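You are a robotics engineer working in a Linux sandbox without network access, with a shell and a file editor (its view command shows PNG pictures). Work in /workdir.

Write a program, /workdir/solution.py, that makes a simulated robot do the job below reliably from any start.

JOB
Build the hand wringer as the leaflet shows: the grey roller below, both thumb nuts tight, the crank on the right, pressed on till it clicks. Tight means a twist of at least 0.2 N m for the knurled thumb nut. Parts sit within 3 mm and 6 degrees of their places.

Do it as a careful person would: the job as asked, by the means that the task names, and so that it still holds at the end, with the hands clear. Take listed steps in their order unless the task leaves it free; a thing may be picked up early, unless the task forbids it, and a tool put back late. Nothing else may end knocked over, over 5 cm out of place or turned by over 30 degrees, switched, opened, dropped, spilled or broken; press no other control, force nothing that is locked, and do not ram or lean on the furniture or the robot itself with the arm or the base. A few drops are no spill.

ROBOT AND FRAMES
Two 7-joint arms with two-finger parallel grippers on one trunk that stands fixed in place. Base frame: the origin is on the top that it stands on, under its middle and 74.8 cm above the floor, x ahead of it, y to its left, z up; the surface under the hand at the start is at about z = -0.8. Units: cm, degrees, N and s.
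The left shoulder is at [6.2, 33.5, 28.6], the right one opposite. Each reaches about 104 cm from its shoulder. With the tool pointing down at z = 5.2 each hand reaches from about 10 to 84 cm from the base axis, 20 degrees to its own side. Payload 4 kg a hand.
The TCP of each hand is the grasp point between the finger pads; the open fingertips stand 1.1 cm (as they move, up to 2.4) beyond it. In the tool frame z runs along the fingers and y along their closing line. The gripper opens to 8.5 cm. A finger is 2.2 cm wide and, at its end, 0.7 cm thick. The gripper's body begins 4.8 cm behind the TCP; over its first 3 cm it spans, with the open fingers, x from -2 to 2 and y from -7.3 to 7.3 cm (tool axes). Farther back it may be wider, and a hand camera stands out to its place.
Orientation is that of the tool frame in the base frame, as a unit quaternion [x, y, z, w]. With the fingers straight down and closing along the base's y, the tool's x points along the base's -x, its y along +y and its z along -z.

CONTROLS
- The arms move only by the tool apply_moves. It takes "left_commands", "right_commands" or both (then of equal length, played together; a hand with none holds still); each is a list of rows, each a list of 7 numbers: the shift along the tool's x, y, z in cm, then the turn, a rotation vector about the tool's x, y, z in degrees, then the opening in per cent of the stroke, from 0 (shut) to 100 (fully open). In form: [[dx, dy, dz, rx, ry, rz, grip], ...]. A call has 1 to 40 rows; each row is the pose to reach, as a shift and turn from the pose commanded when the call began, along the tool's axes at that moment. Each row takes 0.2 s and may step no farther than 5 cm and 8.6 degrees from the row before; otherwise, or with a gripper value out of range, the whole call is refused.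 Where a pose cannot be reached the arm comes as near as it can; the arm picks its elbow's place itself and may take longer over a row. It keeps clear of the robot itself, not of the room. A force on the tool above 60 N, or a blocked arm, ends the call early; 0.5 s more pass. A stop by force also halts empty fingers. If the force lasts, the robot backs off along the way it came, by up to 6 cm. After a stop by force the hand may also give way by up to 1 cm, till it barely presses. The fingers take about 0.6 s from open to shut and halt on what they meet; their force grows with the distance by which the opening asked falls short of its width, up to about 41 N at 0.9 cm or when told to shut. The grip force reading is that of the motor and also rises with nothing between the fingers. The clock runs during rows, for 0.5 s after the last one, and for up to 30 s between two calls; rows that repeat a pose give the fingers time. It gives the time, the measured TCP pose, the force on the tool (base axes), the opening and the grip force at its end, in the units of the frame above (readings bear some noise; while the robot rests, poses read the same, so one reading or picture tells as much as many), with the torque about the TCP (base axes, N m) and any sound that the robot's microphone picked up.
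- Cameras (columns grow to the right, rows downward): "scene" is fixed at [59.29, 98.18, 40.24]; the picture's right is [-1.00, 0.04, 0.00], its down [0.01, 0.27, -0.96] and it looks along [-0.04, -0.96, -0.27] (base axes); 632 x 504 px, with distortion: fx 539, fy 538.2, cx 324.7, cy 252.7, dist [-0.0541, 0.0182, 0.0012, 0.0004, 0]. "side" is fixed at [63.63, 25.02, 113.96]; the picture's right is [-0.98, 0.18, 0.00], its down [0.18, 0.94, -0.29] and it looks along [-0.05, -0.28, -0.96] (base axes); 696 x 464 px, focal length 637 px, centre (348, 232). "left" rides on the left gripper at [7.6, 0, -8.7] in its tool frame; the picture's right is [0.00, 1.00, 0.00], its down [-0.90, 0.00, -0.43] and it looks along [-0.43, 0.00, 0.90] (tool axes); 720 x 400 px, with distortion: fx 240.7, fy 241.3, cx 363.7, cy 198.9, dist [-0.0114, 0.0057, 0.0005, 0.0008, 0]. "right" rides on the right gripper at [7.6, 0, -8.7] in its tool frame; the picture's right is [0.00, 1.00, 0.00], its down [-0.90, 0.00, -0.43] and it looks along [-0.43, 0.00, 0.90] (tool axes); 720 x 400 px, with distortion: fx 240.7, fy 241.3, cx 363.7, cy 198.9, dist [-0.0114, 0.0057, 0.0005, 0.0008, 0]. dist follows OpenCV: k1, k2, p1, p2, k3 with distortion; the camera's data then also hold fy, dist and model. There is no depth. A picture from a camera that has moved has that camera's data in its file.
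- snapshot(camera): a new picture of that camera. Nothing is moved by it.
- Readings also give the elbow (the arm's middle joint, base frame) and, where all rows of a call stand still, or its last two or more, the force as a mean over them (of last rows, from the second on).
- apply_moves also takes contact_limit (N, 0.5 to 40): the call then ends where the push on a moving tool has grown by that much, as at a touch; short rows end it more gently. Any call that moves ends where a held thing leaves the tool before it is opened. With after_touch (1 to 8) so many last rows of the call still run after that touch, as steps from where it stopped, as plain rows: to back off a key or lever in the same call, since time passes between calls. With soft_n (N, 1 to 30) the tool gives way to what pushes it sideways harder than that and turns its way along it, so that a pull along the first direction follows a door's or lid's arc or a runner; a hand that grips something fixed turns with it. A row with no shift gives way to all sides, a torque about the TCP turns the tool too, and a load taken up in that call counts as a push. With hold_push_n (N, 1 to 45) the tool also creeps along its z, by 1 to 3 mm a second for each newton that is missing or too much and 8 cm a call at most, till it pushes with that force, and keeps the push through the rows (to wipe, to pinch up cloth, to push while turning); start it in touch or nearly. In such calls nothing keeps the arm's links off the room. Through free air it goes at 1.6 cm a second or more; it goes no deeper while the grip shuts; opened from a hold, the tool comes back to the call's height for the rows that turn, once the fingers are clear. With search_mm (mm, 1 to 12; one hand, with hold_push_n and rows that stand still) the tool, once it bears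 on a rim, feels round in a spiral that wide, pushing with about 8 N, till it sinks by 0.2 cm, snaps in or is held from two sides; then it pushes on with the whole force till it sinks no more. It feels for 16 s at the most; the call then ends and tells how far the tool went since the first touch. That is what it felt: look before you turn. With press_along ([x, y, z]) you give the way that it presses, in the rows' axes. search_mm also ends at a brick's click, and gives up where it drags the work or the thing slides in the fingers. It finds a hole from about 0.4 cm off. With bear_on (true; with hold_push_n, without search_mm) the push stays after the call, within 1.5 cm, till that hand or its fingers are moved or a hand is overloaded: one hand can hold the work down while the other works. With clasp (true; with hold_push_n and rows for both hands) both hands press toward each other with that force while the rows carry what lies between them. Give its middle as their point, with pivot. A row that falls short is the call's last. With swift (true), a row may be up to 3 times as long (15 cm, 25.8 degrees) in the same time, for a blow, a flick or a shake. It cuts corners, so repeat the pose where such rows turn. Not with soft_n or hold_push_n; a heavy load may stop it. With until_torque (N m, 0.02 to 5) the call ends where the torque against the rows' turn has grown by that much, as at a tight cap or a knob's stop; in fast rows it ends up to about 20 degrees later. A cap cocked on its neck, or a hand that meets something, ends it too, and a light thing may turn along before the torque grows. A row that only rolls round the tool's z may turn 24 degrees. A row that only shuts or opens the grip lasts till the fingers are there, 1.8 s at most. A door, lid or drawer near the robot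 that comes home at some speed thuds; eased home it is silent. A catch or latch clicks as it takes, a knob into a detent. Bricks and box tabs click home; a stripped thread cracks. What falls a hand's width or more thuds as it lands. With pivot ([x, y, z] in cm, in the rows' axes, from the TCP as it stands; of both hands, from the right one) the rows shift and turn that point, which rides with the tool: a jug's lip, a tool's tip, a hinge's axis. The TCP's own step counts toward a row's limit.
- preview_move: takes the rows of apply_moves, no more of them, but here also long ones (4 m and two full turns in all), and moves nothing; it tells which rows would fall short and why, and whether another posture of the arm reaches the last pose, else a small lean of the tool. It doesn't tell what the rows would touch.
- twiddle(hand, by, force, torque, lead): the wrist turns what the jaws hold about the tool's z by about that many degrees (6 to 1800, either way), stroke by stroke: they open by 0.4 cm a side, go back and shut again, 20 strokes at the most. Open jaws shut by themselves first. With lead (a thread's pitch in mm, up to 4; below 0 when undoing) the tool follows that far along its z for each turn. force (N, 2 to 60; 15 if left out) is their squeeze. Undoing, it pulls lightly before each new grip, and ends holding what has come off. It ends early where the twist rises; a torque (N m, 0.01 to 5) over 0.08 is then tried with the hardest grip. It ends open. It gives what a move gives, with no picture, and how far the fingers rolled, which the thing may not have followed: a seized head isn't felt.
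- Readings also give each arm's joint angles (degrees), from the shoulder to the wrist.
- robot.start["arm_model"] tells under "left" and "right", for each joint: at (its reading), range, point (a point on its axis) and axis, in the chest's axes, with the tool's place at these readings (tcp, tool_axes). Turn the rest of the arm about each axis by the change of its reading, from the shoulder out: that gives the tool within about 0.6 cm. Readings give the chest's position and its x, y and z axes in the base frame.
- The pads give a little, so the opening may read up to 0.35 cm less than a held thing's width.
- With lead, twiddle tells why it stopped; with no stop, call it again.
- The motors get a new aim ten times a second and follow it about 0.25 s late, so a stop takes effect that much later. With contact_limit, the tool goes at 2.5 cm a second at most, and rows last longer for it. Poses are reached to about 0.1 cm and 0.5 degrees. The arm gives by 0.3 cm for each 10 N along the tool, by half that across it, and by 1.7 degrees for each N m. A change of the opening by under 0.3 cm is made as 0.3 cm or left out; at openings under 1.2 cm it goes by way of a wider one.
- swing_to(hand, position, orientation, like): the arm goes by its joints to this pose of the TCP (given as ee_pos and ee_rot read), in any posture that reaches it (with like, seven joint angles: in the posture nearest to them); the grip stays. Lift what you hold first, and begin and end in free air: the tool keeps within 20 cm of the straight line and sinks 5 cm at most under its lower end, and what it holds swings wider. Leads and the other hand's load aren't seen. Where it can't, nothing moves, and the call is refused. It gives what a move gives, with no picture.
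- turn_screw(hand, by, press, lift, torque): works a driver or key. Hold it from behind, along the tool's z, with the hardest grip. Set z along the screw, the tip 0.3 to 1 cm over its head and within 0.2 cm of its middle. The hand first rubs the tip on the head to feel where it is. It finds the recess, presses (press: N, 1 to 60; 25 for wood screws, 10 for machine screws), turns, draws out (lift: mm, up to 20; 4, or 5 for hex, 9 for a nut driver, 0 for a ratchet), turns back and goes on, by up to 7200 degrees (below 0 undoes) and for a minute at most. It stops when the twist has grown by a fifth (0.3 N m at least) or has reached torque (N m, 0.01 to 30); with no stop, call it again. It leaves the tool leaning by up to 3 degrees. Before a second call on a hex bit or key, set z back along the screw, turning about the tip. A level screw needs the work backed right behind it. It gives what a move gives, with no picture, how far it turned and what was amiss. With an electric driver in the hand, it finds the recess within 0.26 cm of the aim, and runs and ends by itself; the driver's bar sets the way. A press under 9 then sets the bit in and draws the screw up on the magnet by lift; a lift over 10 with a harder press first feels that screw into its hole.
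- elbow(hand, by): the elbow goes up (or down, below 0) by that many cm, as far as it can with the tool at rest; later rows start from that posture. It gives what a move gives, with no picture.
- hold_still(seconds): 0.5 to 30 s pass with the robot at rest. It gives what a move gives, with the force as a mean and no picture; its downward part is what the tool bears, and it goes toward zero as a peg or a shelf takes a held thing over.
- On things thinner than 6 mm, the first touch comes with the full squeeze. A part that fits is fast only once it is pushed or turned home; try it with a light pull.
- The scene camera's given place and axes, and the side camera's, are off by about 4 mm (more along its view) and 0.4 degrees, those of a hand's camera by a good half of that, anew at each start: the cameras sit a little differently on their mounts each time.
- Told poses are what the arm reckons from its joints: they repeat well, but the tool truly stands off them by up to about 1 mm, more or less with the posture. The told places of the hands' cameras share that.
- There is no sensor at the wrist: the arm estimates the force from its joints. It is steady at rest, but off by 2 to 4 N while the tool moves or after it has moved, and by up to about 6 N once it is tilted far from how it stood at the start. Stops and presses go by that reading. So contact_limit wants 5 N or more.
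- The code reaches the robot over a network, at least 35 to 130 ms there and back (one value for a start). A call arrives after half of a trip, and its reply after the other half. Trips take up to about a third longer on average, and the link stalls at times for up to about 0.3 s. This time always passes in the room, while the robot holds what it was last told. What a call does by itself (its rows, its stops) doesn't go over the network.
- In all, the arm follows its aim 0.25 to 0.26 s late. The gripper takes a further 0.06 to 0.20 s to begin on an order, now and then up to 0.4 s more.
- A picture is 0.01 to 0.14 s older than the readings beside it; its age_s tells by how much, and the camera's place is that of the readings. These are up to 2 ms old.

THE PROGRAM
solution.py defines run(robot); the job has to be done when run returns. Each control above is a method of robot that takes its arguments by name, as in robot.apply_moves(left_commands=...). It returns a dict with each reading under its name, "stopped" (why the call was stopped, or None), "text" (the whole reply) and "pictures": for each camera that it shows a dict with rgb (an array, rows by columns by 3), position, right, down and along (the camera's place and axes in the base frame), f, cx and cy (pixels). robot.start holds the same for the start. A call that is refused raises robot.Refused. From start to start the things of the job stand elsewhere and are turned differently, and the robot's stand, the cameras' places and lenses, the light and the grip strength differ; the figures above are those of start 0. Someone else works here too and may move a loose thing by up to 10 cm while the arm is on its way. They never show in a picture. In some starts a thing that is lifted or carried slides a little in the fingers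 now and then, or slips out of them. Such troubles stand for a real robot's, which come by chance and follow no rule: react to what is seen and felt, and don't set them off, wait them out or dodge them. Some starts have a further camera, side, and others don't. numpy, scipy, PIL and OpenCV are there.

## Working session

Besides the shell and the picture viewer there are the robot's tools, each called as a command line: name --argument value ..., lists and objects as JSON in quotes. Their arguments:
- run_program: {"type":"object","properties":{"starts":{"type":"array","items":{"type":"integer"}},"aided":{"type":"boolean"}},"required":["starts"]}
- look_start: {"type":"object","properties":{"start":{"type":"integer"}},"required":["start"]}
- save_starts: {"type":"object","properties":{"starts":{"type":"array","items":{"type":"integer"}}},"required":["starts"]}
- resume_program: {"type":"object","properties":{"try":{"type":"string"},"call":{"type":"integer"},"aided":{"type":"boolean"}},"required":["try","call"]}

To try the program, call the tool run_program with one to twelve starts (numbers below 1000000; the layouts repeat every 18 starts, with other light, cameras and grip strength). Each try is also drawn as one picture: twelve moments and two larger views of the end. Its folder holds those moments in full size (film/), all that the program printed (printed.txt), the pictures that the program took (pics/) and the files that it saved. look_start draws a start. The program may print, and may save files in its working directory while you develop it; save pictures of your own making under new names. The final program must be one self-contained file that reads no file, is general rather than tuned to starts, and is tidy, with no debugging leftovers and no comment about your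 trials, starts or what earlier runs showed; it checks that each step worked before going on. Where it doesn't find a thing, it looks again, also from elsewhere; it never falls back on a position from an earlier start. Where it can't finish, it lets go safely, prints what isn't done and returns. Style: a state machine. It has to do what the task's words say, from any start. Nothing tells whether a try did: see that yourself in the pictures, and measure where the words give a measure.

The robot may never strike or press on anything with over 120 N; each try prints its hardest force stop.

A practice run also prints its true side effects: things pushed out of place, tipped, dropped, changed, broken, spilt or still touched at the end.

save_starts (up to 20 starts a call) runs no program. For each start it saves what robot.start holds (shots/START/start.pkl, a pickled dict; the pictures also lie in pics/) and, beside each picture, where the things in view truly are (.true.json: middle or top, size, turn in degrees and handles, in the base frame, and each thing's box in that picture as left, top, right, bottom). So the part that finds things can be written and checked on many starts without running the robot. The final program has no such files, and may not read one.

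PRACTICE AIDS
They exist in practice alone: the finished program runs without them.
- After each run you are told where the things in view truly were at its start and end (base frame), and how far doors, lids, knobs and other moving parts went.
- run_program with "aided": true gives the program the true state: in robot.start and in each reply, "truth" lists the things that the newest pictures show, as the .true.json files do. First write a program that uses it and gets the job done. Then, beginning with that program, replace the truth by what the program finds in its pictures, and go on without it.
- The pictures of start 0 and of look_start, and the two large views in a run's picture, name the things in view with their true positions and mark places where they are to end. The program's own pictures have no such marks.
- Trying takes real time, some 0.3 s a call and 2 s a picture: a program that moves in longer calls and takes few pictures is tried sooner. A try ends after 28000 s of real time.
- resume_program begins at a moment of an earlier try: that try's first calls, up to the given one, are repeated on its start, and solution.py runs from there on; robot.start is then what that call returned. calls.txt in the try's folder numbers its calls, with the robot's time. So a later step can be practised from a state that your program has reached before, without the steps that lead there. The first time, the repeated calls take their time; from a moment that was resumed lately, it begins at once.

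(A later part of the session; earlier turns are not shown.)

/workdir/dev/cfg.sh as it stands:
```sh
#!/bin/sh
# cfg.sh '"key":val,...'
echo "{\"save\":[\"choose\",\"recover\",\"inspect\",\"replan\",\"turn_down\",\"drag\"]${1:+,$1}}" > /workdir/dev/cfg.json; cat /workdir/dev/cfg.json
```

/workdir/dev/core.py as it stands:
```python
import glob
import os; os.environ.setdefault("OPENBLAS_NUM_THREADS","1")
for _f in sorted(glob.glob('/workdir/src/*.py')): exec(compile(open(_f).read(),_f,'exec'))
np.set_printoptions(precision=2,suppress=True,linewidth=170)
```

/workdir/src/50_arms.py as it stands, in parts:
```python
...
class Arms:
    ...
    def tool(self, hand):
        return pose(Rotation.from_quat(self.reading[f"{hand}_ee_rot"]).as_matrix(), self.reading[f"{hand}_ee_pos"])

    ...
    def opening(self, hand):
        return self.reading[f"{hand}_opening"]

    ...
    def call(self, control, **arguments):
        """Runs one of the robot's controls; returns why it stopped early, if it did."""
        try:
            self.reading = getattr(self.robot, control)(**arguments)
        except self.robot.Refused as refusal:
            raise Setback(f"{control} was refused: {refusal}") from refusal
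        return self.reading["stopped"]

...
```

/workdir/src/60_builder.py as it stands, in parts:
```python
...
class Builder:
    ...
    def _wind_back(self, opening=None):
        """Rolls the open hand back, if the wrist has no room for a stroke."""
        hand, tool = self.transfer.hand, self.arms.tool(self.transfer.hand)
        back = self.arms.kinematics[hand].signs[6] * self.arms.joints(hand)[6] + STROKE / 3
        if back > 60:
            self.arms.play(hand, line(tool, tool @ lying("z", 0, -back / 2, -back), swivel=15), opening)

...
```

run_program --starts '[108,109,110,111,112,113,114,115,116]' --aided true

```text
start 108: the program ran to its end; ended at 829 s after 280 calls; force stops 0; side effects: none; picture: runs/037_start108/film.png
truly, at the start (base frame, cm): bearing liner middle [77.8, -11.6, 4.6], turned 74.0 degrees; pressure block middle [57.4, -14.6, 3.0], turned -14.0 degrees; wringer spring middle [22.5, 1.0, 1.6], turned -93.0 degrees; bearing liner middle [64.3, -25.2, 4.6], turned 89.0 degrees; pressure block middle [31.1, 19.3, 3.0], turned 50.0 degrees; wringer spring middle [14.5, 9.9, 1.6], turned -19.0 degrees; grey roller middle [70.5, -13.4, 2.5], turned 44.0 degrees; yellow roller middle [38.3, 19.4, 2.5], turned 44.0 degrees; top bar middle [64.8, -37.0, 1.7], turned -133.0 degrees; knurled thumb nut middle [63.3, -0.2, 1.4], turned 41.0 degrees; knurled thumb nut middle [54.4, 1.5, 1.4], turned 152.0 degrees; wringer crank middle [18.5, 16.9, 1.6], turned -123.0 degrees; wringer frame middle [44.5, -6.1, 8.3], turned 134.0 degrees; wringer board middle [47.3, -3.3, 1.1], turned 134.0 degrees; hand wringer leaflet middle [24.2, -22.3, 12.9], turned 133.0 degrees
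truly, at the end (base frame, cm): bearing liner middle [38.1, 0.3, 6.8], turned 132.0 degrees; pressure block middle [38.1, 0.3, 11.6], turned 132.0 degrees; wringer spring middle [51.0, -13.7, 13.3], turned 113.0 degrees; bearing liner middle [50.9, -13.9, 6.8], turned 132.0 degrees; pressure block middle [50.9, -13.8, 11.6], turned 132.0 degrees; wringer spring middle [38.2, 0.4, 13.3], turned -52.0 degrees; grey roller middle [44.5, -6.7, 4.5], turned -138.0 degrees; yellow roller middle [43.7, -6.0, 8.5], turned -138.0 degrees; top bar middle [44.5, -6.8, 15.7], turned -48.0 degrees; knurled thumb nut middle [49.4, -15.1, 16.2], turned -31.0 degrees; knurled thumb nut middle [39.5, 1.6, 16.2], turned 172.0 degrees; wringer crank middle [35.0, 3.6, 5.8], turned 22.0 degrees; hand wringer leaflet middle [24.2, -22.3, 12.9], turned 133.0 degrees
truly, parts that move: jar sealer head slides from 0 (shut) to 36 (open) mm: 0.2 at the start, 0.2 to 0.2 on the way, 0.2 at the end
left thumb nut: it binds before it is down
The wringer is built.

start 109: the program ran to its end; ended at 888 s after 290 calls; force stops 0; side effects: none; picture: runs/037_start109/film.png
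truly, at the start (base frame, cm): bearing liner middle [91.2, 8.2, 0.3], turned 63.0 degrees; pressure block middle [54.9, 27.7, 2.6], turned -19.0 degrees; wringer spring middle [14.7, 11.6, 1.2], turned -163.0 degrees; bearing liner middle [70.9, 10.3, 4.2], turned 175.0 degrees; pressure block middle [14.1, 16.4, 2.6], turned -43.0 degrees; wringer spring middle [26.2, 9.7, 1.2], turned -67.0 degrees; grey roller middle [72.6, 17.8, 2.1], turned 79.0 degrees; yellow roller middle [27.5, 26.8, 2.1], turned 79.0 degrees; top bar middle [69.7, -2.0, 1.3], turned 169.0 degrees; knurled thumb nut middle [53.7, 22.6, 0.9], turned 79.0 degrees; knurled thumb nut middle [46.1, 27.0, 0.9], turned 69.0 degrees; wringer crank middle [12.1, 5.3, 1.2], turned 12.0 degrees; hand wringer leaflet middle [45.9, -16.1, 12.4], turned 167.0 degrees; wringer frame middle [46.9, 9.2, 7.9], turned 169.0 degrees; wringer board middle [47.7, 13.1, 0.7], turned 169.0 degrees
truly, at the end (base frame, cm): bearing liner middle [37.8, 11.2, 6.4], turned -12.0 degrees; pressure block middle [56.4, 7.4, 11.1], turned -12.0 degrees; wringer spring middle [37.8, 11.3, 12.9], turned 167.0 degrees; bearing liner middle [56.3, 7.3, 6.4], turned -12.0 degrees; pressure block middle [37.7, 11.2, 11.1], turned 168.0 degrees; wringer spring middle [56.4, 7.4, 12.9], turned -127.0 degrees; grey roller middle [47.1, 9.3, 4.1], turned -102.0 degrees; yellow roller middle [46.1, 9.4, 8.0], turned -102.0 degrees; top bar middle [47.1, 9.3, 15.3], turned 168.0 degrees; knurled thumb nut middle [38.1, 13.1, 15.8], turned 29.0 degrees; knurled thumb nut middle [55.9, 5.4, 15.8], turned -29.0 degrees; wringer crank middle [33.4, 12.0, 5.4], turned -102.0 degrees
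The wringer is built.

start 110: the program ran to its end; ended at 805 s after 260 calls; force stops 0; side effects: none; picture: runs/037_start110/film.png
truly, at the start (base frame, cm): bearing liner middle [48.9, -25.8, 4.5], turned 158.0 degrees; pressure block middle [32.5, -27.5, 2.9], turned 129.0 degrees; wringer spring middle [71.5, 23.8, 1.5], turned -21.0 degrees; bearing liner middle [56.7, -18.8, 4.5], turned -30.0 degrees; pressure block middle [67.3, 5.5, 2.9], turned -39.0 degrees; wringer spring middle [56.5, 14.6, 1.5], turned -158.0 degrees; grey roller middle [39.7, -27.4, 2.4], turned -47.0 degrees; yellow roller middle [73.5, 3.9, 2.4], turned -47.0 degrees; top bar middle [18.2, -26.9, 1.3], turned 142.0 degrees; knurled thumb nut middle [54.7, -14.9, 1.3], turned -47.0 degrees; knurled thumb nut middle [61.3, -5.4, 1.3], turned -78.0 degrees; wringer crank middle [74.6, 16.8, 1.5], turned 21.0 degrees; wringer frame middle [47.8, -1.5, 8.2], turned 43.0 degrees; wringer board middle [50.5, -4.4, 1.0], turned 43.0 degrees; hand wringer leaflet middle [27.9, 17.5, 12.8], turned 47.0 degrees
truly, at the end (base frame, cm): bearing liner middle [40.6, -8.3, 6.7], turned 44.0 degrees; pressure block middle [40.6, -8.3, 11.5], turned 44.0 degrees; wringer spring middle [54.3, 4.8, 13.2], turned -86.0 degrees; bearing liner middle [54.4, 4.8, 6.7], turned 44.0 degrees; pressure block middle [54.4, 4.8, 11.5], turned 44.0 degrees; wringer spring middle [40.7, -8.4, 13.2], turned 127.0 degrees; grey roller middle [47.5, -1.8, 4.4], turned 134.0 degrees; yellow roller middle [48.1, -1.1, 8.4], turned -47.0 degrees; top bar middle [47.4, -1.8, 15.7], turned -136.0 degrees; knurled thumb nut middle [39.3, -6.9, 16.1], turned 86.0 degrees; knurled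 thumb nut middle [55.7, 3.4, 16.1], turned -5.0 degrees; wringer crank middle [57.5, 7.9, 5.8], turned 133.0 degrees; jar sealer head middle [-5.1, -60.1, 28.2], slid to 0.02 (shut 0.0, open 3.6); jar sealer pump middle [-15.0, -53.6, 25.1], slid to -0.0 (shut 0.0, open 4.0); jar sealer middle [-8.8, -57.4, 22.5], turned 133.0 degrees
truly, parts that move: jar sealer head slides from 0 (shut) to 36 (open) mm: 0.2 at the start, 0.2 to 0.2 on the way, 0.2 at the end; jar sealer pump slides from 0 (shut) to 40 (open) mm: -0 at the start, -0 to -0 on the way, -0 at the end
left thumb nut: it binds before it is down
The wringer is built.

start 111: the program ran to its end; ended at 778 s after 269 calls; force stops 0; side effects: none; picture: runs/037_start111/film.png
truly, at the start (base frame, cm): bearing liner middle [74.6, -10.3, 4.1], turned 92.0 degrees; pressure block middle [56.8, -1.5, 2.5], turned 14.0 degrees; wringer spring middle [57.8, 36.5, 1.1], turned -155.0 degrees; bearing liner middle [72.6, 15.9, 4.1], turned -79.0 degrees; pressure block middle [45.9, 32.8, 2.5], turned 171.0 degrees; wringer spring middle [42.4, 46.6, 1.1], turned 49.0 degrees; grey roller middle [69.2, -8.9, 2.0], turned 7.0 degrees; yellow roller middle [63.5, 36.8, 2.0], turned 7.0 degrees; top bar middle [55.2, -26.4, 1.0], turned 110.0 degrees; knurled thumb nut middle [69.6, 7.3, 0.8], turned 136.0 degrees; knurled thumb nut middle [72.8, 23.8, 0.1], turned 68.0 degrees; wringer crank middle [39.2, 35.6, 0.6], turned 41.0 degrees; canning lid middle [42.8, -58.6, 20.2], turned 177.0 degrees; new plum jam jar middle [42.8, -58.6, 14.7], turned 177.0 degrees; hand wringer leaflet middle [24.9, 21.2, 12.3], turned 94.0 degrees; canning lid middle [32.9, -59.9, 20.2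], turned 177.0 degrees
truly, at the end (base frame, cm): bearing liner middle [52.0, 22.1, 6.3], turned 97.0 degrees; pressure block middle [52.0, 22.1, 11.0], turned -83.0 degrees; wringer spring middle [54.4, 3.3, 12.8], turned 54.0 degrees; bearing liner middle [54.2, 3.3, 6.3], turned -83.0 degrees; pressure block middle [54.3, 3.3, 11.0], turned -83.0 degrees; wringer spring middle [52.0, 22.1, 12.8], turned -55.0 degrees; grey roller middle [53.2, 12.6, 3.9], turned 7.0 degrees; yellow roller middle [53.0, 13.6, 7.9], turned -174.0 degrees; top bar middle [53.2, 12.7, 15.2], turned -83.0 degrees; knurled thumb nut middle [52.3, 3.1, 15.7], turned -165.0 degrees; knurled thumb nut middle [53.9, 22.4, 15.7], turned -70.0 degrees; wringer crank middle [51.5, 26.5, 5.3], turned 6.0 degrees; canning lid middle [32.9, -59.9, 20.2], turned 177.0 degrees; empty can middle [24.3, -59.9, 15.2], turned -163.0 degrees; empty can middle [16.9, -60.9, 15.2], turned 157.0 degrees; canning lid middle [42.8, -58.6, 20.2], turned 177.0 degrees
truly, parts that move: jar sealer head slides from 0 (shut) to 36 (open) mm: 0.2 at the start, 0.2 to 0.2 on the way, 0.2 at the end
The wringer is built.

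start 112: the program ran to its end; ended at 846 s after 316 calls; force stops 0; side effects: none; picture: runs/037_start112/film.png
truly, at the start (base frame, cm): bearing liner middle [81.9, -23.4, 0.7], turned 40.0 degrees; pressure block middle [62.5, -3.6, 3.0], turned -11.0 degrees; wringer spring middle [36.9, 15.1, 1.6], turned -11.0 degrees; bearing liner middle [56.7, 9.0, 4.6], turned -178.0 degrees; pressure block middle [29.7, 19.4, 3.0], turned -1.0 degrees; wringer spring middle [16.3, 20.6, 1.6], turned 1.0 degrees; grey roller middle [71.5, -3.5, 2.5], turned 52.0 degrees; yellow roller middle [35.0, 24.5, 2.5], turned 52.0 degrees; top bar middle [69.3, -24.8, 1.7], turned 134.0 degrees; knurled thumb nut middle [61.9, 7.5, 1.3], turned 173.0 degrees; knurled thumb nut middle [50.0, 11.6, 1.3], turned 52.0 degrees; wringer crank middle [18.0, 12.3, 1.6], turned -71.0 degrees; hand wringer leaflet middle [36.8, -24.6, 12.8], turned 144.0 degrees; wringer board middle [47.1, 3.3, 1.1], turned 142.0 degrees; wringer frame middle [44.6, 0.1, 8.3], turned 142.0 degrees
truly, at the end (base frame, cm): bearing liner middle [40.4, 7.3, 6.8], turned -47.0 degrees; pressure block middle [53.5, -6.5, 11.5], turned -47.0 degrees; wringer spring middle [53.5, -6.5, 13.3], turned 160.0 degrees; bearing liner middle [53.4, -6.6, 6.8], turned -47.0 degrees; pressure block middle [40.5, 7.3, 11.5], turned 133.0 degrees; wringer spring middle [40.6, 7.4, 13.3], turned -39.0 degrees; grey roller middle [47.0, 0.4, 4.5], turned 43.0 degrees; yellow roller middle [46.2, 1.0, 8.4], turned 43.0 degrees; top bar middle [47.0, 0.3, 15.7], turned -47.0 degrees; knurled thumb nut middle [52.0, -7.9, 16.2], turned -7.0 degrees; knurled thumb nut middle [41.9, 8.6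, 16.5], turned -172.0 degrees; wringer crank middle [18.0, 12.3, 1.6], turned -72.0 degrees; orange t-shirt middle [4.7, -63.0, 2.8], its own corners (two of the hem, then the upper outer ends) [[4.3, -65.0, 1.7], [6.0, -63.7, -0.3], [1.1, -57.9, -0.3], [14.4, -67.5, 0.3]], the middle of its top edge [8.8, -58.3, -0.3], 19% lying open
right thumb nut: turning it stopped: the jaws are shut, and hold nothing
right thumb nut: it is not to be seen
right thumb nut: it is not to be seen
right thumb nut: it is not to be seen
right thumb nut: it is not to be seen
Not done: right thumb nut, crank

start 113: the program ran to its end; ended at 792 s after 267 calls; force stops 0; side effects: none; picture: runs/037_start113/film.png
truly, at the start (base frame, cm): bearing liner middle [67.2, 1.1, 4.7], turned 87.0 degrees; pressure block middle [60.7, -10.6, 3.2], turned 38.0 degrees; wringer spring middle [28.8, 11.2, 1.7], turned -90.0 degrees; bearing liner middle [69.3, -14.8, 4.7], turned -137.0 degrees; pressure block middle [27.8, -0.7, 3.1], turned 151.0 degrees; wringer spring middle [15.6, 11.4, 1.7], turned -177.0 degrees; grey roller middle [71.9, -8.9, 2.6], turned 55.0 degrees; yellow roller middle [34.0, 17.2, 2.6], turned 55.0 degrees; top bar middle [67.2, -34.5, 1.8], turned -127.0 degrees; knurled thumb nut middle [61.7, 3.2, 1.5], turned -46.0 degrees; knurled thumb nut middle [52.1, 5.6, 1.5], turned 79.0 degrees; wringer crank middle [16.7, 2.2, 1.7], turned -75.0 degrees; hand wringer leaflet middle [34.4, -30.4, 13.0], turned 142.0 degrees; wringer frame middle [44.9, -6.7, 8.5], turned 145.0 degrees; wringer board middle [47.2, -3.4, 1.2], turned 145.0 degrees
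truly, at the end (base frame, cm): bearing liner middle [37.0, -1.1, 6.9], turned -36.0 degrees; pressure block middle [37.1, -1.2, 11.7], turned -36.0 degrees; wringer spring middle [37.0, -1.1, 13.5], turned 30.0 degrees; bearing liner middle [52.5, -12.3, 6.9], turned -36.0 degrees; pressure block middle [52.5, -12.3, 11.7], turned 144.0 degrees; wringer spring middle [52.6, -12.1, 13.4], turned -148.0 degrees; grey roller middle [44.8, -6.7, 4.6], turned -126.0 degrees; yellow roller middle [43.9, -6.1, 8.6], turned -126.0 degrees; top bar middle [44.8, -6.7, 15.9], turned -36.0 degrees; knurled thumb nut middle [51.3, -13.9, 16.3], turned 113.0 degrees; knurled thumb nut middle [38.2, 0.4, 16.3], turned 153.0 degrees; wringer crank middle [33.4, 1.5, 6.0], turned -126.0 degrees; hand wringer leaflet middle [34.4, -30.4, 13.0], turned 142.0 degrees
left thumb nut: it binds before it is down
The wringer is built.

start 114: the program ran to its end; ended at 989 s after 312 calls; force stops 0; side effects: none; picture: runs/037_start114/film.png
truly, at the start (base frame, cm): bearing liner middle [77.9, -27.0, 0.9], turned 41.0 degrees; pressure block middle [49.0, 9.2, 2.6], turned 50.0 degrees; wringer spring middle [24.2, 9.1, 1.2], turned 144.0 degrees; bearing liner middle [82.1, -22.0, 0.9], turned 48.0 degrees; pressure block middle [20.5, 21.8, 2.6], turned -122.0 degrees; wringer spring middle [24.8, 3.5, 1.2], turned 153.0 degrees; grey roller middle [69.5, -5.6, 2.1], turned 52.0 degrees; yellow roller middle [33.0, 22.5, 2.1], turned 52.0 degrees; top bar middle [62.3, -30.5, 1.3], turned 16.0 degrees; knurled thumb nut middle [59.8, 12.0, 0.4], turned -37.0 degrees; knurled thumb nut middle [48.2, 15.6, 0.9], turned 172.0 degrees; wringer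 crank middle [15.8, 16.0, 1.2], turned 69.0 degrees; hand wringer leaflet middle [25.1, -23.5, 12.4], turned 144.0 degrees; wringer frame middle [42.6, -1.9, 7.9], turned 142.0 degrees; wringer board middle [45.1, 1.2, 0.7], turned 142.0 degrees
truly, at the end (base frame, cm): bearing liner middle [49.7, -7.8, 6.3], turned -39.0 degrees; pressure block middle [49.7, -7.7, 11.1], turned 142.0 degrees; wringer spring middle [34.8, 3.9, 12.9], turned 127.0 degrees; bearing liner middle [34.8, 4.0, 6.3], turned -38.0 degrees; pressure block middle [34.7, 4.0, 11.1], turned 142.0 degrees; wringer spring middle [49.7, -7.6, 12.9], turned -27.0 degrees; grey roller middle [42.2, -1.8, 4.0], turned -128.0 degrees; yellow roller middle [41.3, -1.2, 8.0], turned 51.0 degrees; top bar middle [42.1, -1.9, 15.3], turned 142.0 degrees; knurled thumb nut middle [36.0, 5.5, 15.7], turned 48.0 degrees; knurled thumb nut middle [48.5, -9.3, 15.7], turned 79.0 degrees; wringer crank middle [30.9, 6.5, 5.4], turned -128.0 degrees; hand wringer leaflet middle [25.1, -23.5, 12.4], turned 144.0 degrees
left thumb nut: it binds before it is down
crank: it slipped out of the fingers
The wringer is built.

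start 115: the program ran to its end; ended at 802 s after 281 calls; force stops 0; side effects: none; picture: runs/037_start115/film.png
truly, at the start (base frame, cm): bearing liner middle [62.1, 32.4, 4.7], turned 72.0 degrees; pressure block middle [90.0, 20.9, 3.1], turned 147.0 degrees; wringer spring middle [38.2, 3.1, 1.7], turned 19.0 degrees; bearing liner middle [71.8, 21.2, 4.7], turned 75.0 degrees; pressure block middle [19.7, 5.1, 3.1], turned 138.0 degrees; wringer spring middle [23.7, 22.1, 1.7], turned -159.0 degrees; grey roller middle [78.0, 26.6, 2.6], turned 89.0 degrees; yellow roller middle [32.0, 27.5, 2.6], turned 89.0 degrees; top bar middle [83.3, 1.8, 1.8], turned -91.0 degrees; knurled thumb nut middle [69.3, 33.0, 1.4], turned 78.0 degrees; knurled thumb nut middle [54.2, 26.7, 1.4], turned 130.0 degrees; wringer crank middle [27.5, 13.0, 1.7], turned -60.0 degrees; hand wringer leaflet middle [46.3, -11.1, 12.9], turned 178.0 degrees; wringer frame middle [54.2, 13.6, 8.4], turned 179.0 degrees; wringer board middle [54.3, 17.6, 1.2], turned 179.0 degrees
truly, at the end (base frame, cm): bearing liner middle [44.4, 14.2, 6.9], turned -2.0 degrees; pressure block middle [44.4, 14.2, 11.6], turned -2.0 degrees; wringer spring middle [63.4, 13.7, 13.4], turned 3.0 degrees; bearing liner middle [63.4, 13.6, 6.9], turned 178.0 degrees; pressure block middle [63.4, 13.6, 11.6], turned -2.0 degrees; wringer spring middle [44.4, 14.2, 13.4], turned 21.0 degrees; grey roller middle [54.0, 14.0, 4.6], turned -92.0 degrees; yellow roller middle [53.0, 13.9, 8.5], turned -92.0 degrees; top bar middle [53.8, 13.9, 15.8], turned -1.0 degrees; knurled thumb nut middle [63.3, 11.7, 16.3], turned 73.0 degrees; knurled thumb nut middle [44.4, 16.1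, 16.3], turned -66.0 degrees; wringer crank middle [40.0, 14.2, 5.9], turned -92.0 degrees
right thumb nut: it binds before it is down
The wringer is built.

start 116: the program ran to its end; ended at 905 s after 305 calls; force stops 0; side effects: none; picture: runs/037_start116/film.png
truly, at the start (base frame, cm): bearing liner middle [84.2, 7.6, 4.9], turned -78.0 degrees; pressure block middle [82.2, 22.7, 2.4], turned 170.0 degrees; wringer spring middle [29.9, 11.5, 1.9], turned -8.0 degrees; bearing liner middle [72.7, 10.6, 4.9], turned -152.0 degrees; pressure block middle [23.1, 12.7, 3.3], turned 109.0 degrees; wringer spring middle [21.5, 4.7, 1.9], turned -25.0 degrees; grey roller middle [77.7, 16.1, 2.8], turned 78.0 degrees; yellow roller middle [32.8, 25.9, 2.8], turned 78.0 degrees; top bar middle [82.4, -7.4, 2.0], turned -65.0 degrees; knurled thumb nut middle [63.6, 23.5, 1.7], turned 51.0 degrees; knurled thumb nut middle [49.1, 27.4, 1.7], turned -46.0 degrees; wringer crank middle [28.0, 17.0, 1.9], turned -33.0 degrees; hand wringer leaflet middle [44.0, -18.7, 13.2], turned 158.0 degrees; wringer frame middle [51.9, 7.9, 8.6], turned 168.0 degrees; wringer board middle [52.7, 11.9, 1.4], turned 168.0 degrees
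truly, at the end (base frame, cm): bearing liner middle [42.7, 10.1, 7.1], turned 167.0 degrees; pressure block middle [61.2, 6.0, 11.9], turned -13.0 degrees; wringer spring middle [42.6, 10.2, 13.6], turned 142.0 degrees; bearing liner middle [61.2, 5.9, 7.1], turned 167.0 degrees; pressure block middle [42.7, 10.1, 11.9], turned 167.0 degrees; wringer spring middle [61.2, 6.1, 13.6], turned 4.0 degrees; grey roller middle [51.9, 8.0, 4.8], turned -103.0 degrees; yellow roller middle [51.0, 8.1, 8.8], turned -103.0 degrees; top bar middle [51.9, 7.9, 16.1], turned -13.0 degrees; knurled thumb nut middle [43.0, 12.0, 16.5], turned -155.0 degrees; knurled thumb nut middle [60.7, 4.0, 16.5], turned -4.0 degrees; wringer crank middle [38.4, 11.0, 6.2], turned -102.0 degrees
left pressure block: it slipped out of the fingers
right pressure block: it slipped out of the fingers
right thumb nut: the left arm fell short by 17.2 cm: stopped in row 6 (left hand): the held thing left the tool; the commanded pose is now the measured one
right thumb nut: it does not get tight
The wringer is built.
```

```bash
cd /workdir; grep -n "== right thumb nut" runs/037_start112/log.txt | head -3; awk '/== left thumb nut/{f=1} f' runs/037_start112/log.txt | cut -c1-330 | head -75
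```

```text
269:== right thumb nut: left cost 1.9 fitting True lean 0>0 w2.58
== left thumb nut: right cost 2.8 fitting True lean 0>0 w2.58
  [161] approach t=378 cpu=58 
    search nut 0.83 err[-0.02  0.04 -0.02] tilt1/0 yaw-0.5
  [163] grip t=386 cpu=58 
      #164 apply_moves right {'contact_limit': 8.0} F[-0.3, -0.4, 2.6] M[0.24, 0.02, -0.04] o4.55 p[61.91, 7.52, 3.34] 
  [165] lift t=391 cpu=58 
  [166] carry_over t=393 cpu=58 
    search nut 0.77 err[ 0.1  -0.07 -0.08] tilt0/1 yaw0.2
    search nut 0.80 err[ 0.09 -0.05 -0.05] tilt3/1 yaw0.2
    fit frame 0.73 d[ 0.12  0.01 -0.06][-0.   0.  -0.4] err[ 0.05  0.02 -0.04] tilt0/0 yaw-0.1
  [168] align t=399 cpu=58 [3.1  0.13 0.41]
      #169 elbow right {'by': 20} F[0.8, -1.1, 0.3] M[0.11, 0.19, -0.08] o2.6 p[50.86, -7.12, 21.2] right hand out of reach, approached as far as the arm can: row 1
      joints [21.1, 33.6, -15.1, 79.3, 9.3, 68.2, 74.9] [0.558, 0.83, -0.001, 0.003]
      #170 apply_moves right {'contact_limit': 8.0} F[0.6, -0.9, 0.6] M[0.17, 0.02, 0.03] o2.6 p[50.98, -7.17, 19.34] 
    search nut 0.77 err[ 0.11 -0.04 -0.01] tilt0/0 yaw0.2
    search nut 0.79 err[0.04 0.11 0.21] tilt3/0 yaw0.2
    fit frame 0.75 d[ 0.01  0.03 -0.07][-0.  0.  0.] err[ 0.05  0.05 -0.05] tilt0/0 yaw-0.1
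  [171] insert t=402 cpu=58 [1.27 0.03 0.48]
      #172 apply_moves right {'contact_limit': 8.0} F[0.8, -0.2, 1.4] M[0.1, 0.23, 0.03] o2.6 p[51.01, -7.12, 18.79] stopped in row 10 (right hand): the force on the tool changed by as much as was asked; the commanded pose now lies on the row's line, as far along as the tool got
  [172] feel t=405 cpu=58 [0.72 0.03 0.22]
      #173 apply_moves right {'hold_push_n': 8.0, 'search_mm': 4, 'press_along': [0.003613320559653032, -0.0013621477586749885, 0.9999925442062139]} F[2.7, -0.5, 8.7] M[0.23, 0.42, 0.02] o2.6 p[51.01, -7.17, 18.55] the right tool went since the first touch: [-0.02, -0.03, -0.23]
  [173] run_down t=422 cpu=59 [0.48 0.02 0.43]
  [182] tighten t=481 cpu=59 
      #183 twiddle right {'by': 180, 'torque': 0.25, 'force': 20, 'lead': 1.0} F[-0.3, -1.5, 0.2] M[0.22, 0.02, -0.04] o3.8 p[50.99, -7.2, 17.68] fingers rolled: 180.0 | strokes: 2
      joints [26.5, 34.9, -5.3, 82.7, 3.6, 62.4, -101.0] [0.827, -0.563, 0.001, 0.0]
      #185 twiddle right {'by': 180, 'torque': 0.25, 'force': 20, 'lead': 1.0} F[0.4, -0.3, 0.5] M[0.16, 0.07, 0.02] o3.85 p[51.0, -7.27, 17.68] fingers rolled: 180.0 | strokes: 2
      joints [37.1, 34.7, 12.4, 83.3, -7.8, 62.7, -110.8] [0.723, -0.691, 0.001, -0.001]
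      #187 twiddle right {'by': 180, 'torque': 0.25, 'force': 20, 'lead': 1.0} F[-0.2, -0.7, 0.6] M[0.09, -0.06, -0.03] o3.8 p[51.01, -7.21, 17.68] fingers rolled: 180.0 | strokes: 2
      joints [41.4, 35.2, 19.4, 83.6, -12.2, 63.0, -116.2] [-0.667, 0.745, -0.002, 0.002]
      #189 twiddle right {'by': 180, 'torque': 0.25, 'force': 20, 'lead': 1.0} F[0.1, -2.4, 0.2] M[0.39, 0.0, 0.07] o3.8 p[51.03, -7.22, 17.67] fingers rolled: 21.0 | strokes: 2 | stopped: the twist at the wrist rose to the torque asked for
      joints [10.0, 39.6, -34.8, 81.8, 23.6, 65.9, 2.3] [0.904, 0.427, 0.001, 0.001]
      #190 twiddle right {'by': 30, 'torque': 0.38, 'force': 20, 'lead': 1.0} F[0.0, -1.3, 0.9] M[0.18, -0.04, -0.02] o3.8 p[50.99, -7.22, 17.66] fingers rolled: 30.0 | strokes: 2
      joints [19.0, 36.3, -18.0, 82.3, 11.8, 63.3, -23.2] [0.99, 0.138, 0.0, 0.0]
    search nut 0.82 err[-0.04  0.02 -0.14] tilt1/0 yaw-38.1
    search nut 0.83 err[-0.06  0.01 -0.13] tilt0/0 yaw-38.1
  [192] choose t=546 cpu=59 
== right thumb nut: left cost 1.9 fitting True lean 0>0 w2.58
  [192] approach t=546 cpu=59 
    search nut 0.82 err[-0.05 -0.   -0.  ] tilt0/0 yaw15.5
  [195] grip t=554 cpu=59 
      #196 apply_moves left {'contact_limit': 8.0} F[-0.8, -1.5, 1.5] M[0.04, -0.04, 0.09] o4.6 p[49.98, 11.6, 3.42] 
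  [197] lift t=559 cpu=59 
  [198] carry_over t=560 cpu=59 
    search nut 0.75 err[-0.03 -0.1  -0.03] tilt0/0 yaw14.7
    search nut 0.79 err[-0.02 -0.09 -0.  ] tilt2/0 yaw14.7
    fit frame 0.76 d[-0.13 -0.12  0.08][-0.   0.   0.5] err[ 0.02 -0.08  0.11] tilt0/0 yaw0.5
  [200] align t=562 cpu=59 [2.81 0.17 0.43]
      #201 elbow left {'by': 20} F[-1.2, -0.7, 1.5] M[0.01, -0.11, -0.02] o2.52 p[38.42, 7.54, 21.03] left hand out of reach, approached as far as the arm can: row 1
      joints [34.3, 20.1, -4.8, 100.9, 2.0, 59.2, -91.6] [0.9, 0.436, -0.001, -0.001]
      #202 apply_moves left {'contact_limit': 8.0} F[-0.3, -1.1, 2.5] M[-0.01, 0.09, 0.0] o2.52 p[38.34, 7.43, 19.57] 
    search nut 0.75 err[0.03 0.03 0.02] tilt1/0 yaw14.8
    search nut 0.76 err[-0.   -0.01 -0.03] tilt3/0 yaw14.8
    fit frame 0.81 d[0.01 0.03 0.1 ][-0.   0.  -0.1] err[ 0.03 -0.05  0.12] tilt0/0 yaw0.4
  [203] insert t=564 cpu=60 [1.34 0.03 0.97]
      #204 apply_moves left {'contact_limit': 8.0} F[-1.3, -0.9, 1.5] M[-0.05, -0.01, -0.02] o2.52 p[38.28, 7.37, 18.84] stopped in row 11 (left hand): the force on the tool changed by as much as was asked; the commanded pose now lies on the row's line, as far along as the tool got
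  [204] feel t=567 cpu=60 [0.61 0.01 0.16]
      #205 apply_moves left {'hold_push_n': 8.0, 'search_mm': 4, 'press_along': [-0.013635286282385377, -0.0016057969101628041, 0.999905745750209]} F[6.6, -12.6, 4.7] M[-0.13, -0.09, -0.39] o2.52 p[38.22, 7.4, 18.69] the left tool went since the first touch: [-0.03, 0.04, -0.16]
      #208 hold_still right {'seconds': 0.7} F[1.0, -1.6, 0.2] M[0.34, 0.14, 0.0] o3.8 p[22.17, -49.92, 42.17] 
    search nut 0.71 err[-0.16 -0.13 -0.09] tilt0/1 yaw14.8
    search nut 0.77 err[0.03 0.11 0.29] tilt3/1 yaw14.8
    fit frame 0.76 d[-0.1   0.1  -0.04][-0.   0.1 -0.3] err[ 0.12 -0.16 -0.02] tilt0/0 yaw0.1
  [209] insert t=586 cpu=60 [0.96 0.73 0.35]
      #210 apply_moves left {'contact_limit': 8.0} F[-0.2, -0.4, 2.1] M[-0.05, 0.27, -0.14] o2.52 p[38.31, 7.59, 18.83] stopped in row 6 (left hand): the force on the tool changed by as much as was asked; the commanded pose now lies on the row's line, as far along as the tool got
  [210] feel t=589 cpu=60 [0.75 0.03 0.23]
      #211 apply_moves left {'hold_push_n': 8.0, 'search_mm': 4, 'press_along': [-0.010160970208654899, 0.004134031061754747, 0.9999398304256109]} F[-2.8, -0.2, 12.8] M[0.02, 0.02, -0.06] o2.48 p[38.21, 7.72, 18.49] the left tool went since the first touch: [-0.02, 0.03, -0.15]
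  [211] run_down t=606 cpu=60 [0.41 0.04 0.71]
  [218] tighten t=651 cpu=60 
      #219 twiddle left {'by': 180, 'torque': 0.25, 'force': 20, 'lead': 1.0} F[-1.7, -1.2, 0.4] M[0.1, -0.21, 0.03] o0.0 p[38.13, 7.88, 17.61] fingers rolled: 0.0 | strokes: 0 | stopped: the jaws are shut, and hold nothing
      joints [76.4, 29.2, 55.2, 106.6, -27.4, 58.6, -61.8] [0.9, 0.437, 0.003, -0.001]
right thumb nut: turning it stopped: the jaws are shut, and hold nothing
  [219] recover t=653 cpu=60 
  [221] inspect t=656 cpu=60 
    fit frame 0.17 d[0.01 0.03 0.01][ 0.  -0.   0.2] err[-2.48 -0.23  0.03] tilt0/0 yaw9.4
    search frame 0.36 err[-1.06  0.58  0.01] tilt0/0 yaw4.9
    search nut 0.14 err[-3.64 -1.05 -0.48] tilt0/0 yaw42.1
```

```bash
cd /workdir && sed -n 205,222p runs/037_start112/calls.txt | cut -c1-250; for s in 108 110 113 114 115 116; do echo "--- $s"; grep -B22 -A3 "binds before\|does not get tight" runs/037_start$s/log.txt | grep -v "joints" | cut -c1-260 | sed "s/'force': 20, 'lead': 1.0//" | tail -16; done; ls runs/037_start112 runs/037_start112/film
```

```text
205 584.0 s apply_moves
206 585.0 s apply_moves
207 585.1 s snapshot
208 586.3 s hold_still
209 586.4 s snapshot
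210 588.6 s apply_moves
211 605.8 s apply_moves
212 612.5 s apply_moves
213 619.2 s apply_moves
214 625.4 s apply_moves
215 631.6 s apply_moves
216 638.3 s apply_moves
217 644.5 s apply_moves
218 651.0 s apply_moves
219 653.3 s twiddle
220 654.3 s apply_moves
221 655.6 s apply_moves
222 657.5 s apply_moves
--- 108
    fit frame 0.79 d[ 0.    0.03 -0.  ][-0.   0.  -0.1] err[-0.03 -0.02  0.  ] tilt0/0 yaw0.1
  [158] insert t=362 cpu=50 [1.35 0.04 0.22]
      #159 apply_moves right {'contact_limit': 8.0} F[1.0, -2.1, 3.1] M[0.28, 0.13, 0.04] o2.56 p[49.68, -14.27, 18.87] stopped in row 8 (right hand): the force on the tool changed by as much as was asked; the commanded pose now lies on the row's line, as far 
  [159] feel t=365 cpu=50 [0.74 0.04 0.45]
      #160 apply_moves right {'hold_push_n': 8.0, 'search_mm': 4, 'press_along': [-0.006833318222063943, 0.0073782601487298455, 0.9999494322410779]} F[2.7, -0.2, 8.3] M[0.11, 0.19, 0.07] o2.53 p[49.52, -14.35, 18.71] the right tool went since the first touch: 
  [160] run_down t=382 cpu=50 [0.58 0.   0.05]
  [171] tighten t=457 cpu=50 
      #172 twiddle right {'by': 180, 'torque': 0.25, } F[0.2, -2.3, 0.5] M[0.32, -0.05, -0.06] o3.81 p[49.51, -14.65, 17.74] fingers rolled: 180.0 | strokes: 2
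      #174 twiddle right {'by': 180, 'torque': 0.25, } F[-0.2, -1.2, 0.5] M[0.16, -0.07, 0.05] o3.81 p[49.35, -14.63, 17.77] fingers rolled: 2.0 | strokes: 2 | stopped: the twist at the wrist rose to the torque asked for
      #175 twiddle right {'by': 30, 'torque': 0.38, } F[1.5, -1.3, 1.0] M[0.04, 0.29, -0.07] o3.81 p[49.34, -14.63, 17.76] fingers rolled: 1.0 | strokes: 2 | stopped: the twist at the wrist rose to the torque asked for
    search nut 0.35 err[ 0.24  0.11 -0.12] tilt1/0 yaw-16.9
    search nut 0.79 err[0.05 0.05 0.29] tilt1/0 yaw-16.9
left thumb nut: it binds before it is down
  [177] recover t=494 cpu=50 
  [179] inspect t=497 cpu=50 
    fit frame 0.59 d[-0.15  0.04 -0.01][-0.   0.   0.5] err[ 0.01  0.12 -0.  ] tilt0/0 yaw0.6
--- 110
      #152 apply_moves right {'contact_limit': 8.0} F[1.5, 1.2, 0.7] M[-0.04, 0.11, 0.15] o2.59 p[39.53, -6.55, 18.73] stopped in row 10 (right hand): the force on the tool changed by as much as was asked; the commanded pose now lies on the row's line, as far 
  [152] feel t=342 cpu=37 [0.63 0.02 0.26]
      #153 apply_moves right {'hold_push_n': 8.0, 'search_mm': 4, 'press_along': [0.009122644738861981, 0.0026588837698389867, 0.9999548528258997]} F[12.3, 7.1, 5.9] M[0.11, 0.2, 0.15] o2.59 p[39.49, -6.59, 18.53] the right tool went since the first touch: [-0
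  [153] run_down t=359 cpu=37 [0.43 0.06 1.13]
  [161] tighten t=411 cpu=37 
      #162 twiddle right {'by': 180, 'torque': 0.25, } F[0.6, 0.4, -0.4] M[-0.02, 0.12, 0.15] o3.8 p[39.6, -7.2, 17.65] fingers rolled: 180.0 | strokes: 2
      #164 twiddle right {'by': 180, 'torque': 0.25, } F[0.9, -1.2, -0.9] M[0.26, 0.14, 0.02] o3.8 p[39.29, -6.74, 17.69] fingers rolled: 180.0 | strokes: 2
      #166 twiddle right {'by': 180, 'torque': 0.25, } F[0.8, 0.4, 0.4] M[0.03, 0.1, 0.03] o3.83 p[39.34, -7.13, 17.6] fingers rolled: 180.0 | strokes: 2
      #168 twiddle right {'by': 180, 'torque': 0.25, } F[0.0, 0.1, -0.7] M[-0.1, -0.03, 0.11] o3.8 p[39.36, -6.92, 17.65] fingers rolled: 95.0 | strokes: 3 | stopped: the twist at the wrist rose to the torque asked for
      #170 twiddle right {'by': 30, 'torque': 0.38, } F[-0.9, 0.1, 0.3] M[0.04, -0.22, -0.02] o3.8 p[39.35, -6.96, 17.64] fingers rolled: 30.0 | strokes: 2
    search nut 0.47 err[ 0.22  0.33 -0.05] tilt1/0 yaw-42.0
    search nut 0.83 err[0.06 0.08 0.19] tilt2/0 yaw-42.0
left thumb nut: it binds before it is down
  [172] recover t=483 cpu=37 
  [174] inspect t=486 cpu=37 
    fit frame 0.66 d[-0.2  -0.08  0.06][-0.1  0.1  0.8] err[0.17 0.19 0.1 ] tilt0/0 yaw-0.2
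--- 113
    fit frame 0.75 d[-0.    0.01 -0.08][ 0. -0.  0.] err[ 0.12  0.12 -0.07] tilt0/0 yaw-0.0
  [163] insert t=380 cpu=64 [1.35 0.04 0.68]
      #164 apply_moves right {'contact_limit': 8.0} F[-0.8, 1.4, 3.0] M[-0.4, -0.19, 0.39] o2.52 p[51.7, -13.77, 19.11] stopped in row 7 (right hand): the force on the tool changed by as much as was asked; the commanded pose now lies on the row's line, as far 
  [164] feel t=382 cpu=64 [0.86 0.05 0.16]
      #165 apply_moves right {'hold_push_n': 8.0, 'search_mm': 4, 'press_along': [-0.0036363793474472176, -0.0020190104531038703, 0.9999913501336057]} F[4.0, -5.5, 7.7] M[-0.54, -0.25, 0.17] o2.52 p[51.61, -13.88, 18.95] the right tool went since the first tou
  [165] run_down t=399 cpu=64 [0.7  0.04 0.68]
  [176] tighten t=472 cpu=64 
      #177 twiddle right {'by': 180, 'torque': 0.25, } F[1.5, 1.5, -0.4] M[-0.42, 0.09, 0.18] o3.79 p[51.45, -14.17, 17.86] fingers rolled: 180.0 | strokes: 2
      #179 twiddle right {'by': 180, 'torque': 0.25, } F[-0.3, -0.3, 0.5] M[-0.06, -0.18, 0.3] o3.79 p[51.18, -14.12, 17.92] fingers rolled: 2.0 | strokes: 2 | stopped: the twist at the wrist rose to the torque asked for
      #180 twiddle right {'by': 30, 'torque': 0.38, } F[-0.5, -0.5, 0.8] M[0.02, -0.17, 0.2] o3.79 p[51.14, -14.06, 17.9] fingers rolled: 6.0 | strokes: 2 | stopped: the twist at the wrist rose to the torque asked for
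    search nut 0.32 err[ 0.33  0.15 -0.1 ] tilt1/0 yaw32.0
    search nut 0.80 err[0.1  0.23 0.42] tilt1/0 yaw32.0
left thumb nut: it binds before it is down
  [182] recover t=510 cpu=64 
  [184] inspect t=512 cpu=64 
    fit frame 0.45 d[ 0.02 -0.09  0.01][ 0.  -0.   0.4] err[0.35 0.03 0.02] tilt0/0 yaw0.4
--- 114
      #188 apply_moves right {'contact_limit': 8.0} F[0.1, -0.1, -0.9] M[-0.1, -0.23, 0.03] o2.52 p[49.07, -9.22, 18.37] stopped in row 10 (right hand): the force on the tool changed by as much as was asked; the commanded pose now lies on the row's line, as fa
  [188] feel t=493 cpu=98 [0.71 0.04 0.23]
      #189 apply_moves right {'hold_push_n': 8.0, 'search_mm': 4, 'press_along': [-0.009965284218150478, 0.00030997910941643186, 0.9999502972765214]} F[5.2, -5.7, 6.9] M[-0.24, -0.25, -0.06] o2.48 p[48.99, -9.31, 18.17] the right tool went since the first touc
  [189] run_down t=510 cpu=98 [0.51 0.03 0.64]
  [198] tighten t=573 cpu=98 
      #199 twiddle right {'by': 180, 'torque': 0.25, } F[-0.4, -2.2, -0.3] M[0.37, -0.11, -0.1] o3.8 p[48.87, -9.74, 17.28] fingers rolled: 180.0 | strokes: 2
      #201 twiddle right {'by': 180, 'torque': 0.25, } F[-1.2, -1.2, 0.1] M[0.09, -0.3, -0.17] o3.8 p[48.7, -8.99, 17.28] fingers rolled: 180.0 | strokes: 2
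      #203 twiddle right {'by': 180, 'torque': 0.25, } F[0.3, -1.4, 0.8] M[0.19, 0.02, -0.19] o3.8 p[48.64, -9.74, 17.27] fingers rolled: 180.0 | strokes: 2
      #205 twiddle right {'by': 180, 'torque': 0.25, } F[0.2, -1.0, 0.5] M[0.17, 0.0, -0.19] o3.8 p[48.49, -9.66, 17.3] fingers rolled: 11.0 | strokes: 2 | stopped: the twist at the wrist rose to the torque asked for
      #206 twiddle right {'by': 30, 'torque': 0.38, } F[0.9, -1.9, 0.8] M[0.27, 0.02, -0.14] o3.8 p[48.44, -9.65, 17.3] fingers rolled: 7.0 | strokes: 2 | stopped: the twist at the wrist rose to the torque asked for
    search nut 0.39 err[ 0.44  0.31 -0.08] tilt2/0 yaw-23.1
    search nut 0.83 err[0.18 0.14 0.2 ] tilt2/0 yaw-23.1
left thumb nut: it binds before it is down
  [208] recover t=636 cpu=98 
  [210] inspect t=639 cpu=98 
    fit frame 0.53 d[-0.15 -0.08  0.02][0.1 0.  0.1] err[0.32 0.18 0.04] tilt0/0 yaw0.9
--- 115
  [203] feel t=534 cpu=55 [0.63 0.03 0.22]
      #204 apply_moves left {'hold_push_n': 8.0, 'search_mm': 4, 'press_along': [-0.003010376629768937, 0.0036008993517438652, 0.9999889855175433]} F[11.0, -10.1, 2.6] M[-0.02, 0.03, 0.21] o2.53 p[44.88, 15.93, 18.77] the left tool went since the first touch: 
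  [204] run_down t=551 cpu=55 [0.47 0.06 1.27]
  [212] tighten t=605 cpu=55 
      #213 twiddle left {'by': 180, 'torque': 0.25, } F[0.5, 0.8, 1.8] M[-0.34, 0.08, -0.01] o3.81 p[44.37, 16.08, 17.86] fingers rolled: 180.0 | strokes: 2
      #215 twiddle left {'by': 180, 'torque': 0.25, } F[-1.0, -0.6, 0.5] M[-0.08, -0.3, 0.0] o3.81 p[44.45, 16.08, 17.83] fingers rolled: 180.0 | strokes: 2
      #217 twiddle left {'by': 180, 'torque': 0.25, } F[-0.3, 0.0, 0.2] M[-0.22, -0.09, 0.09] o3.84 p[44.41, 16.06, 17.82] fingers rolled: 180.0 | strokes: 2
      #219 twiddle left {'by': 180, 'torque': 0.25, } F[0.4, -1.6, 1.0] M[0.05, 0.09, 0.11] o3.81 p[44.47, 16.09, 17.8] fingers rolled: 180.0 | strokes: 2
      #221 twiddle left {'by': 180, 'torque': 0.25, } F[-0.7, -0.4, 0.6] M[0.0, -0.22, 0.01] o3.81 p[44.44, 16.09, 17.86] fingers rolled: 31.0 | strokes: 2 | stopped: the twist at the wrist rose to the torque asked for
      #222 twiddle left {'by': 30, 'torque': 0.38, } F[-0.4, -0.9, 1.2] M[-0.1, -0.1, 0.06] o3.81 p[44.49, 16.08, 17.83] fingers rolled: 30.0 | strokes: 1
    search nut 0.43 err[ 0.44 -0.3  -0.05] tilt1/0 yaw-26.1
    search nut 0.84 err[ 0.09 -0.09  0.16] tilt1/0 yaw-26.1
right thumb nut: it binds before it is down
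  [224] recover t=675 cpu=55 
  [226] inspect t=678 cpu=55 
    fit frame 0.36 d[ 0.14  0.19 -0.08][ 0.   0.  -0.5] err[ 0.62 -0.11 -0.1 ] tilt0/0 yaw0.4
--- 116
  [234] feel t=642 cpu=83 [0.5  0.08 0.14]
      #235 apply_moves left {'hold_push_n': 8.0, 'search_mm': 4, 'press_along': [0.0009857422443610207, 0.0014001012959311543, 0.9999985340132197]} F[1.1, -5.9, 6.5] M[0.05, 0.27, -0.01] o2.53 p[43.02, 11.82, 18.8] the left tool went since the first touch: [-0
  [235] run_down t=660 cpu=83 [0.27 0.04 0.77]
  [239] tighten t=686 cpu=83 
      #240 twiddle left {'by': 180, 'torque': 0.25, } F[0.9, -1.0, 0.5] M[0.37, 0.31, -0.1] o3.81 p[43.03, 11.79, 18.21] fingers rolled: 180.0 | strokes: 2
      #242 twiddle left {'by': 180, 'torque': 0.25, } F[1.3, -0.8, 2.0] M[0.07, 0.21, -0.08] o3.81 p[43.08, 11.97, 18.22] fingers rolled: 180.0 | strokes: 2
      #244 twiddle left {'by': 180, 'torque': 0.25, } F[1.1, 1.0, 0.3] M[-0.03, 0.12, -0.03] o3.84 p[43.01, 11.93, 18.24] fingers rolled: 180.0 | strokes: 2
      #246 twiddle left {'by': 180, 'torque': 0.25, } F[2.0, 0.6, 0.6] M[-0.1, 0.37, -0.08] o3.81 p[43.01, 11.96, 18.19] fingers rolled: 180.0 | strokes: 2
      #248 twiddle left {'by': 180, 'torque': 0.25, } F[1.3, -0.6, 0.9] M[0.21, 0.34, -0.05] o3.81 p[43.03, 11.95, 18.15] fingers rolled: 180.0 | strokes: 2
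      #250 twiddle left {'by': 180, 'torque': 0.25, } F[1.2, -0.2, 2.3] M[0.26, 0.2, -0.07] o3.84 p[43.03, 11.94, 18.1] fingers rolled: 180.0 | strokes: 2
      #252 twiddle left {'by': 180, 'torque': 0.25, } F[1.1, -0.1, 1.4] M[0.07, 0.17, 0.12] o3.81 p[43.03, 11.94, 18.09] fingers rolled: 180.0 | strokes: 2
      #254 twiddle left {'by': 180, 'torque': 0.25, } F[2.7, 0.5, -0.1] M[0.02, 0.44, -0.07] o3.84 p[42.97, 11.94, 18.03] fingers rolled: 180.0 | strokes: 2
right thumb nut: it does not get tight
  [254] recover t=785 cpu=83 
  [256] inspect t=787 cpu=83 
    fit frame 0.74 d[-0.01  0.09  0.09][-0.   0.  -0.3] err[ 0.02 -0.01  0.12] tilt0/0 yaw-0.5
runs/037_start112:
calls.txt
film
film.png
log.txt
ov
pics
printed.txt
solution.py
st018_choose.pkl
st031_choose.pkl
st042_choose.pkl
st054_choose.pkl
st067_choose.pkl
st080_choose.pkl
st093_choose.pkl
st107_choose.pkl
st121_choose.pkl
st134_choose.pkl
st148_choose.pkl
st161_choose.pkl
st192_choose.pkl
st219_recover.pkl
st221_inspect.pkl
st241_choose.pkl
st258_choose.pkl
st258_recover.pkl
st276_choose.pkl
st276_recover.pkl
st294_choose.pkl
st294_recover.pkl

runs/037_start112/film:
00_0s.png
01_28s.png
02_83s.png
03_120s.png
04_160s.png
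05_208s.png
06_275s.png
07_350s.png
08_448s.png
09_560s.png
10_710s.png
11_846s.png
```

```bash
cd /workdir && cat > dev/e_nut.py <<'EOF'
from core import *
import json
def nut(B,P,h):
    P.snapshot(camera=h);t=min((t for t in P.truth if 'nut' in t['name']),key=lambda t:np.linalg.norm(B.arms.tool(h)[:3,3]-t['centre']))
    f=[t for t in P.truth if 'frame' in t['name']]
    print('NUT',t['centre'],t['yaw'],t['tilt'],'ecc',(np.array(t['centre'])-B.arms.tool(h)[:3,3])@B.arms.tool(h)[:3,:3],'frame',[(x['centre'],x['yaw']) for x in f])
    return t
def go(B,P):
    h=B.transfer.hand
    B.arms.call('hold_still',seconds=.5);print(nut(B,P,h))
    for by,tq,f in((30,.25,20),(30,.25,20),(30,.25,60),(30,.38,60),(30,.25,20),(30,.3,60),(30,.25,60)):
        B._wind_back();B.arms.call('twiddle',hand=h,by=by,torque=tq,force=f,lead=1);B.arms.asked[h]=B.arms.opening(h);nut(B,P,h)
EOF
sh dev/cfg.sh '"resume":"/workdir/runs/037_start115/st224_recover.pkl","exp":"e_nut"'
```

```text
{"save":["choose","recover","inspect","replan","turn_down","drag"],"resume":"/workdir/runs/037_start115/st224_recover.pkl","exp":"e_nut"}
```

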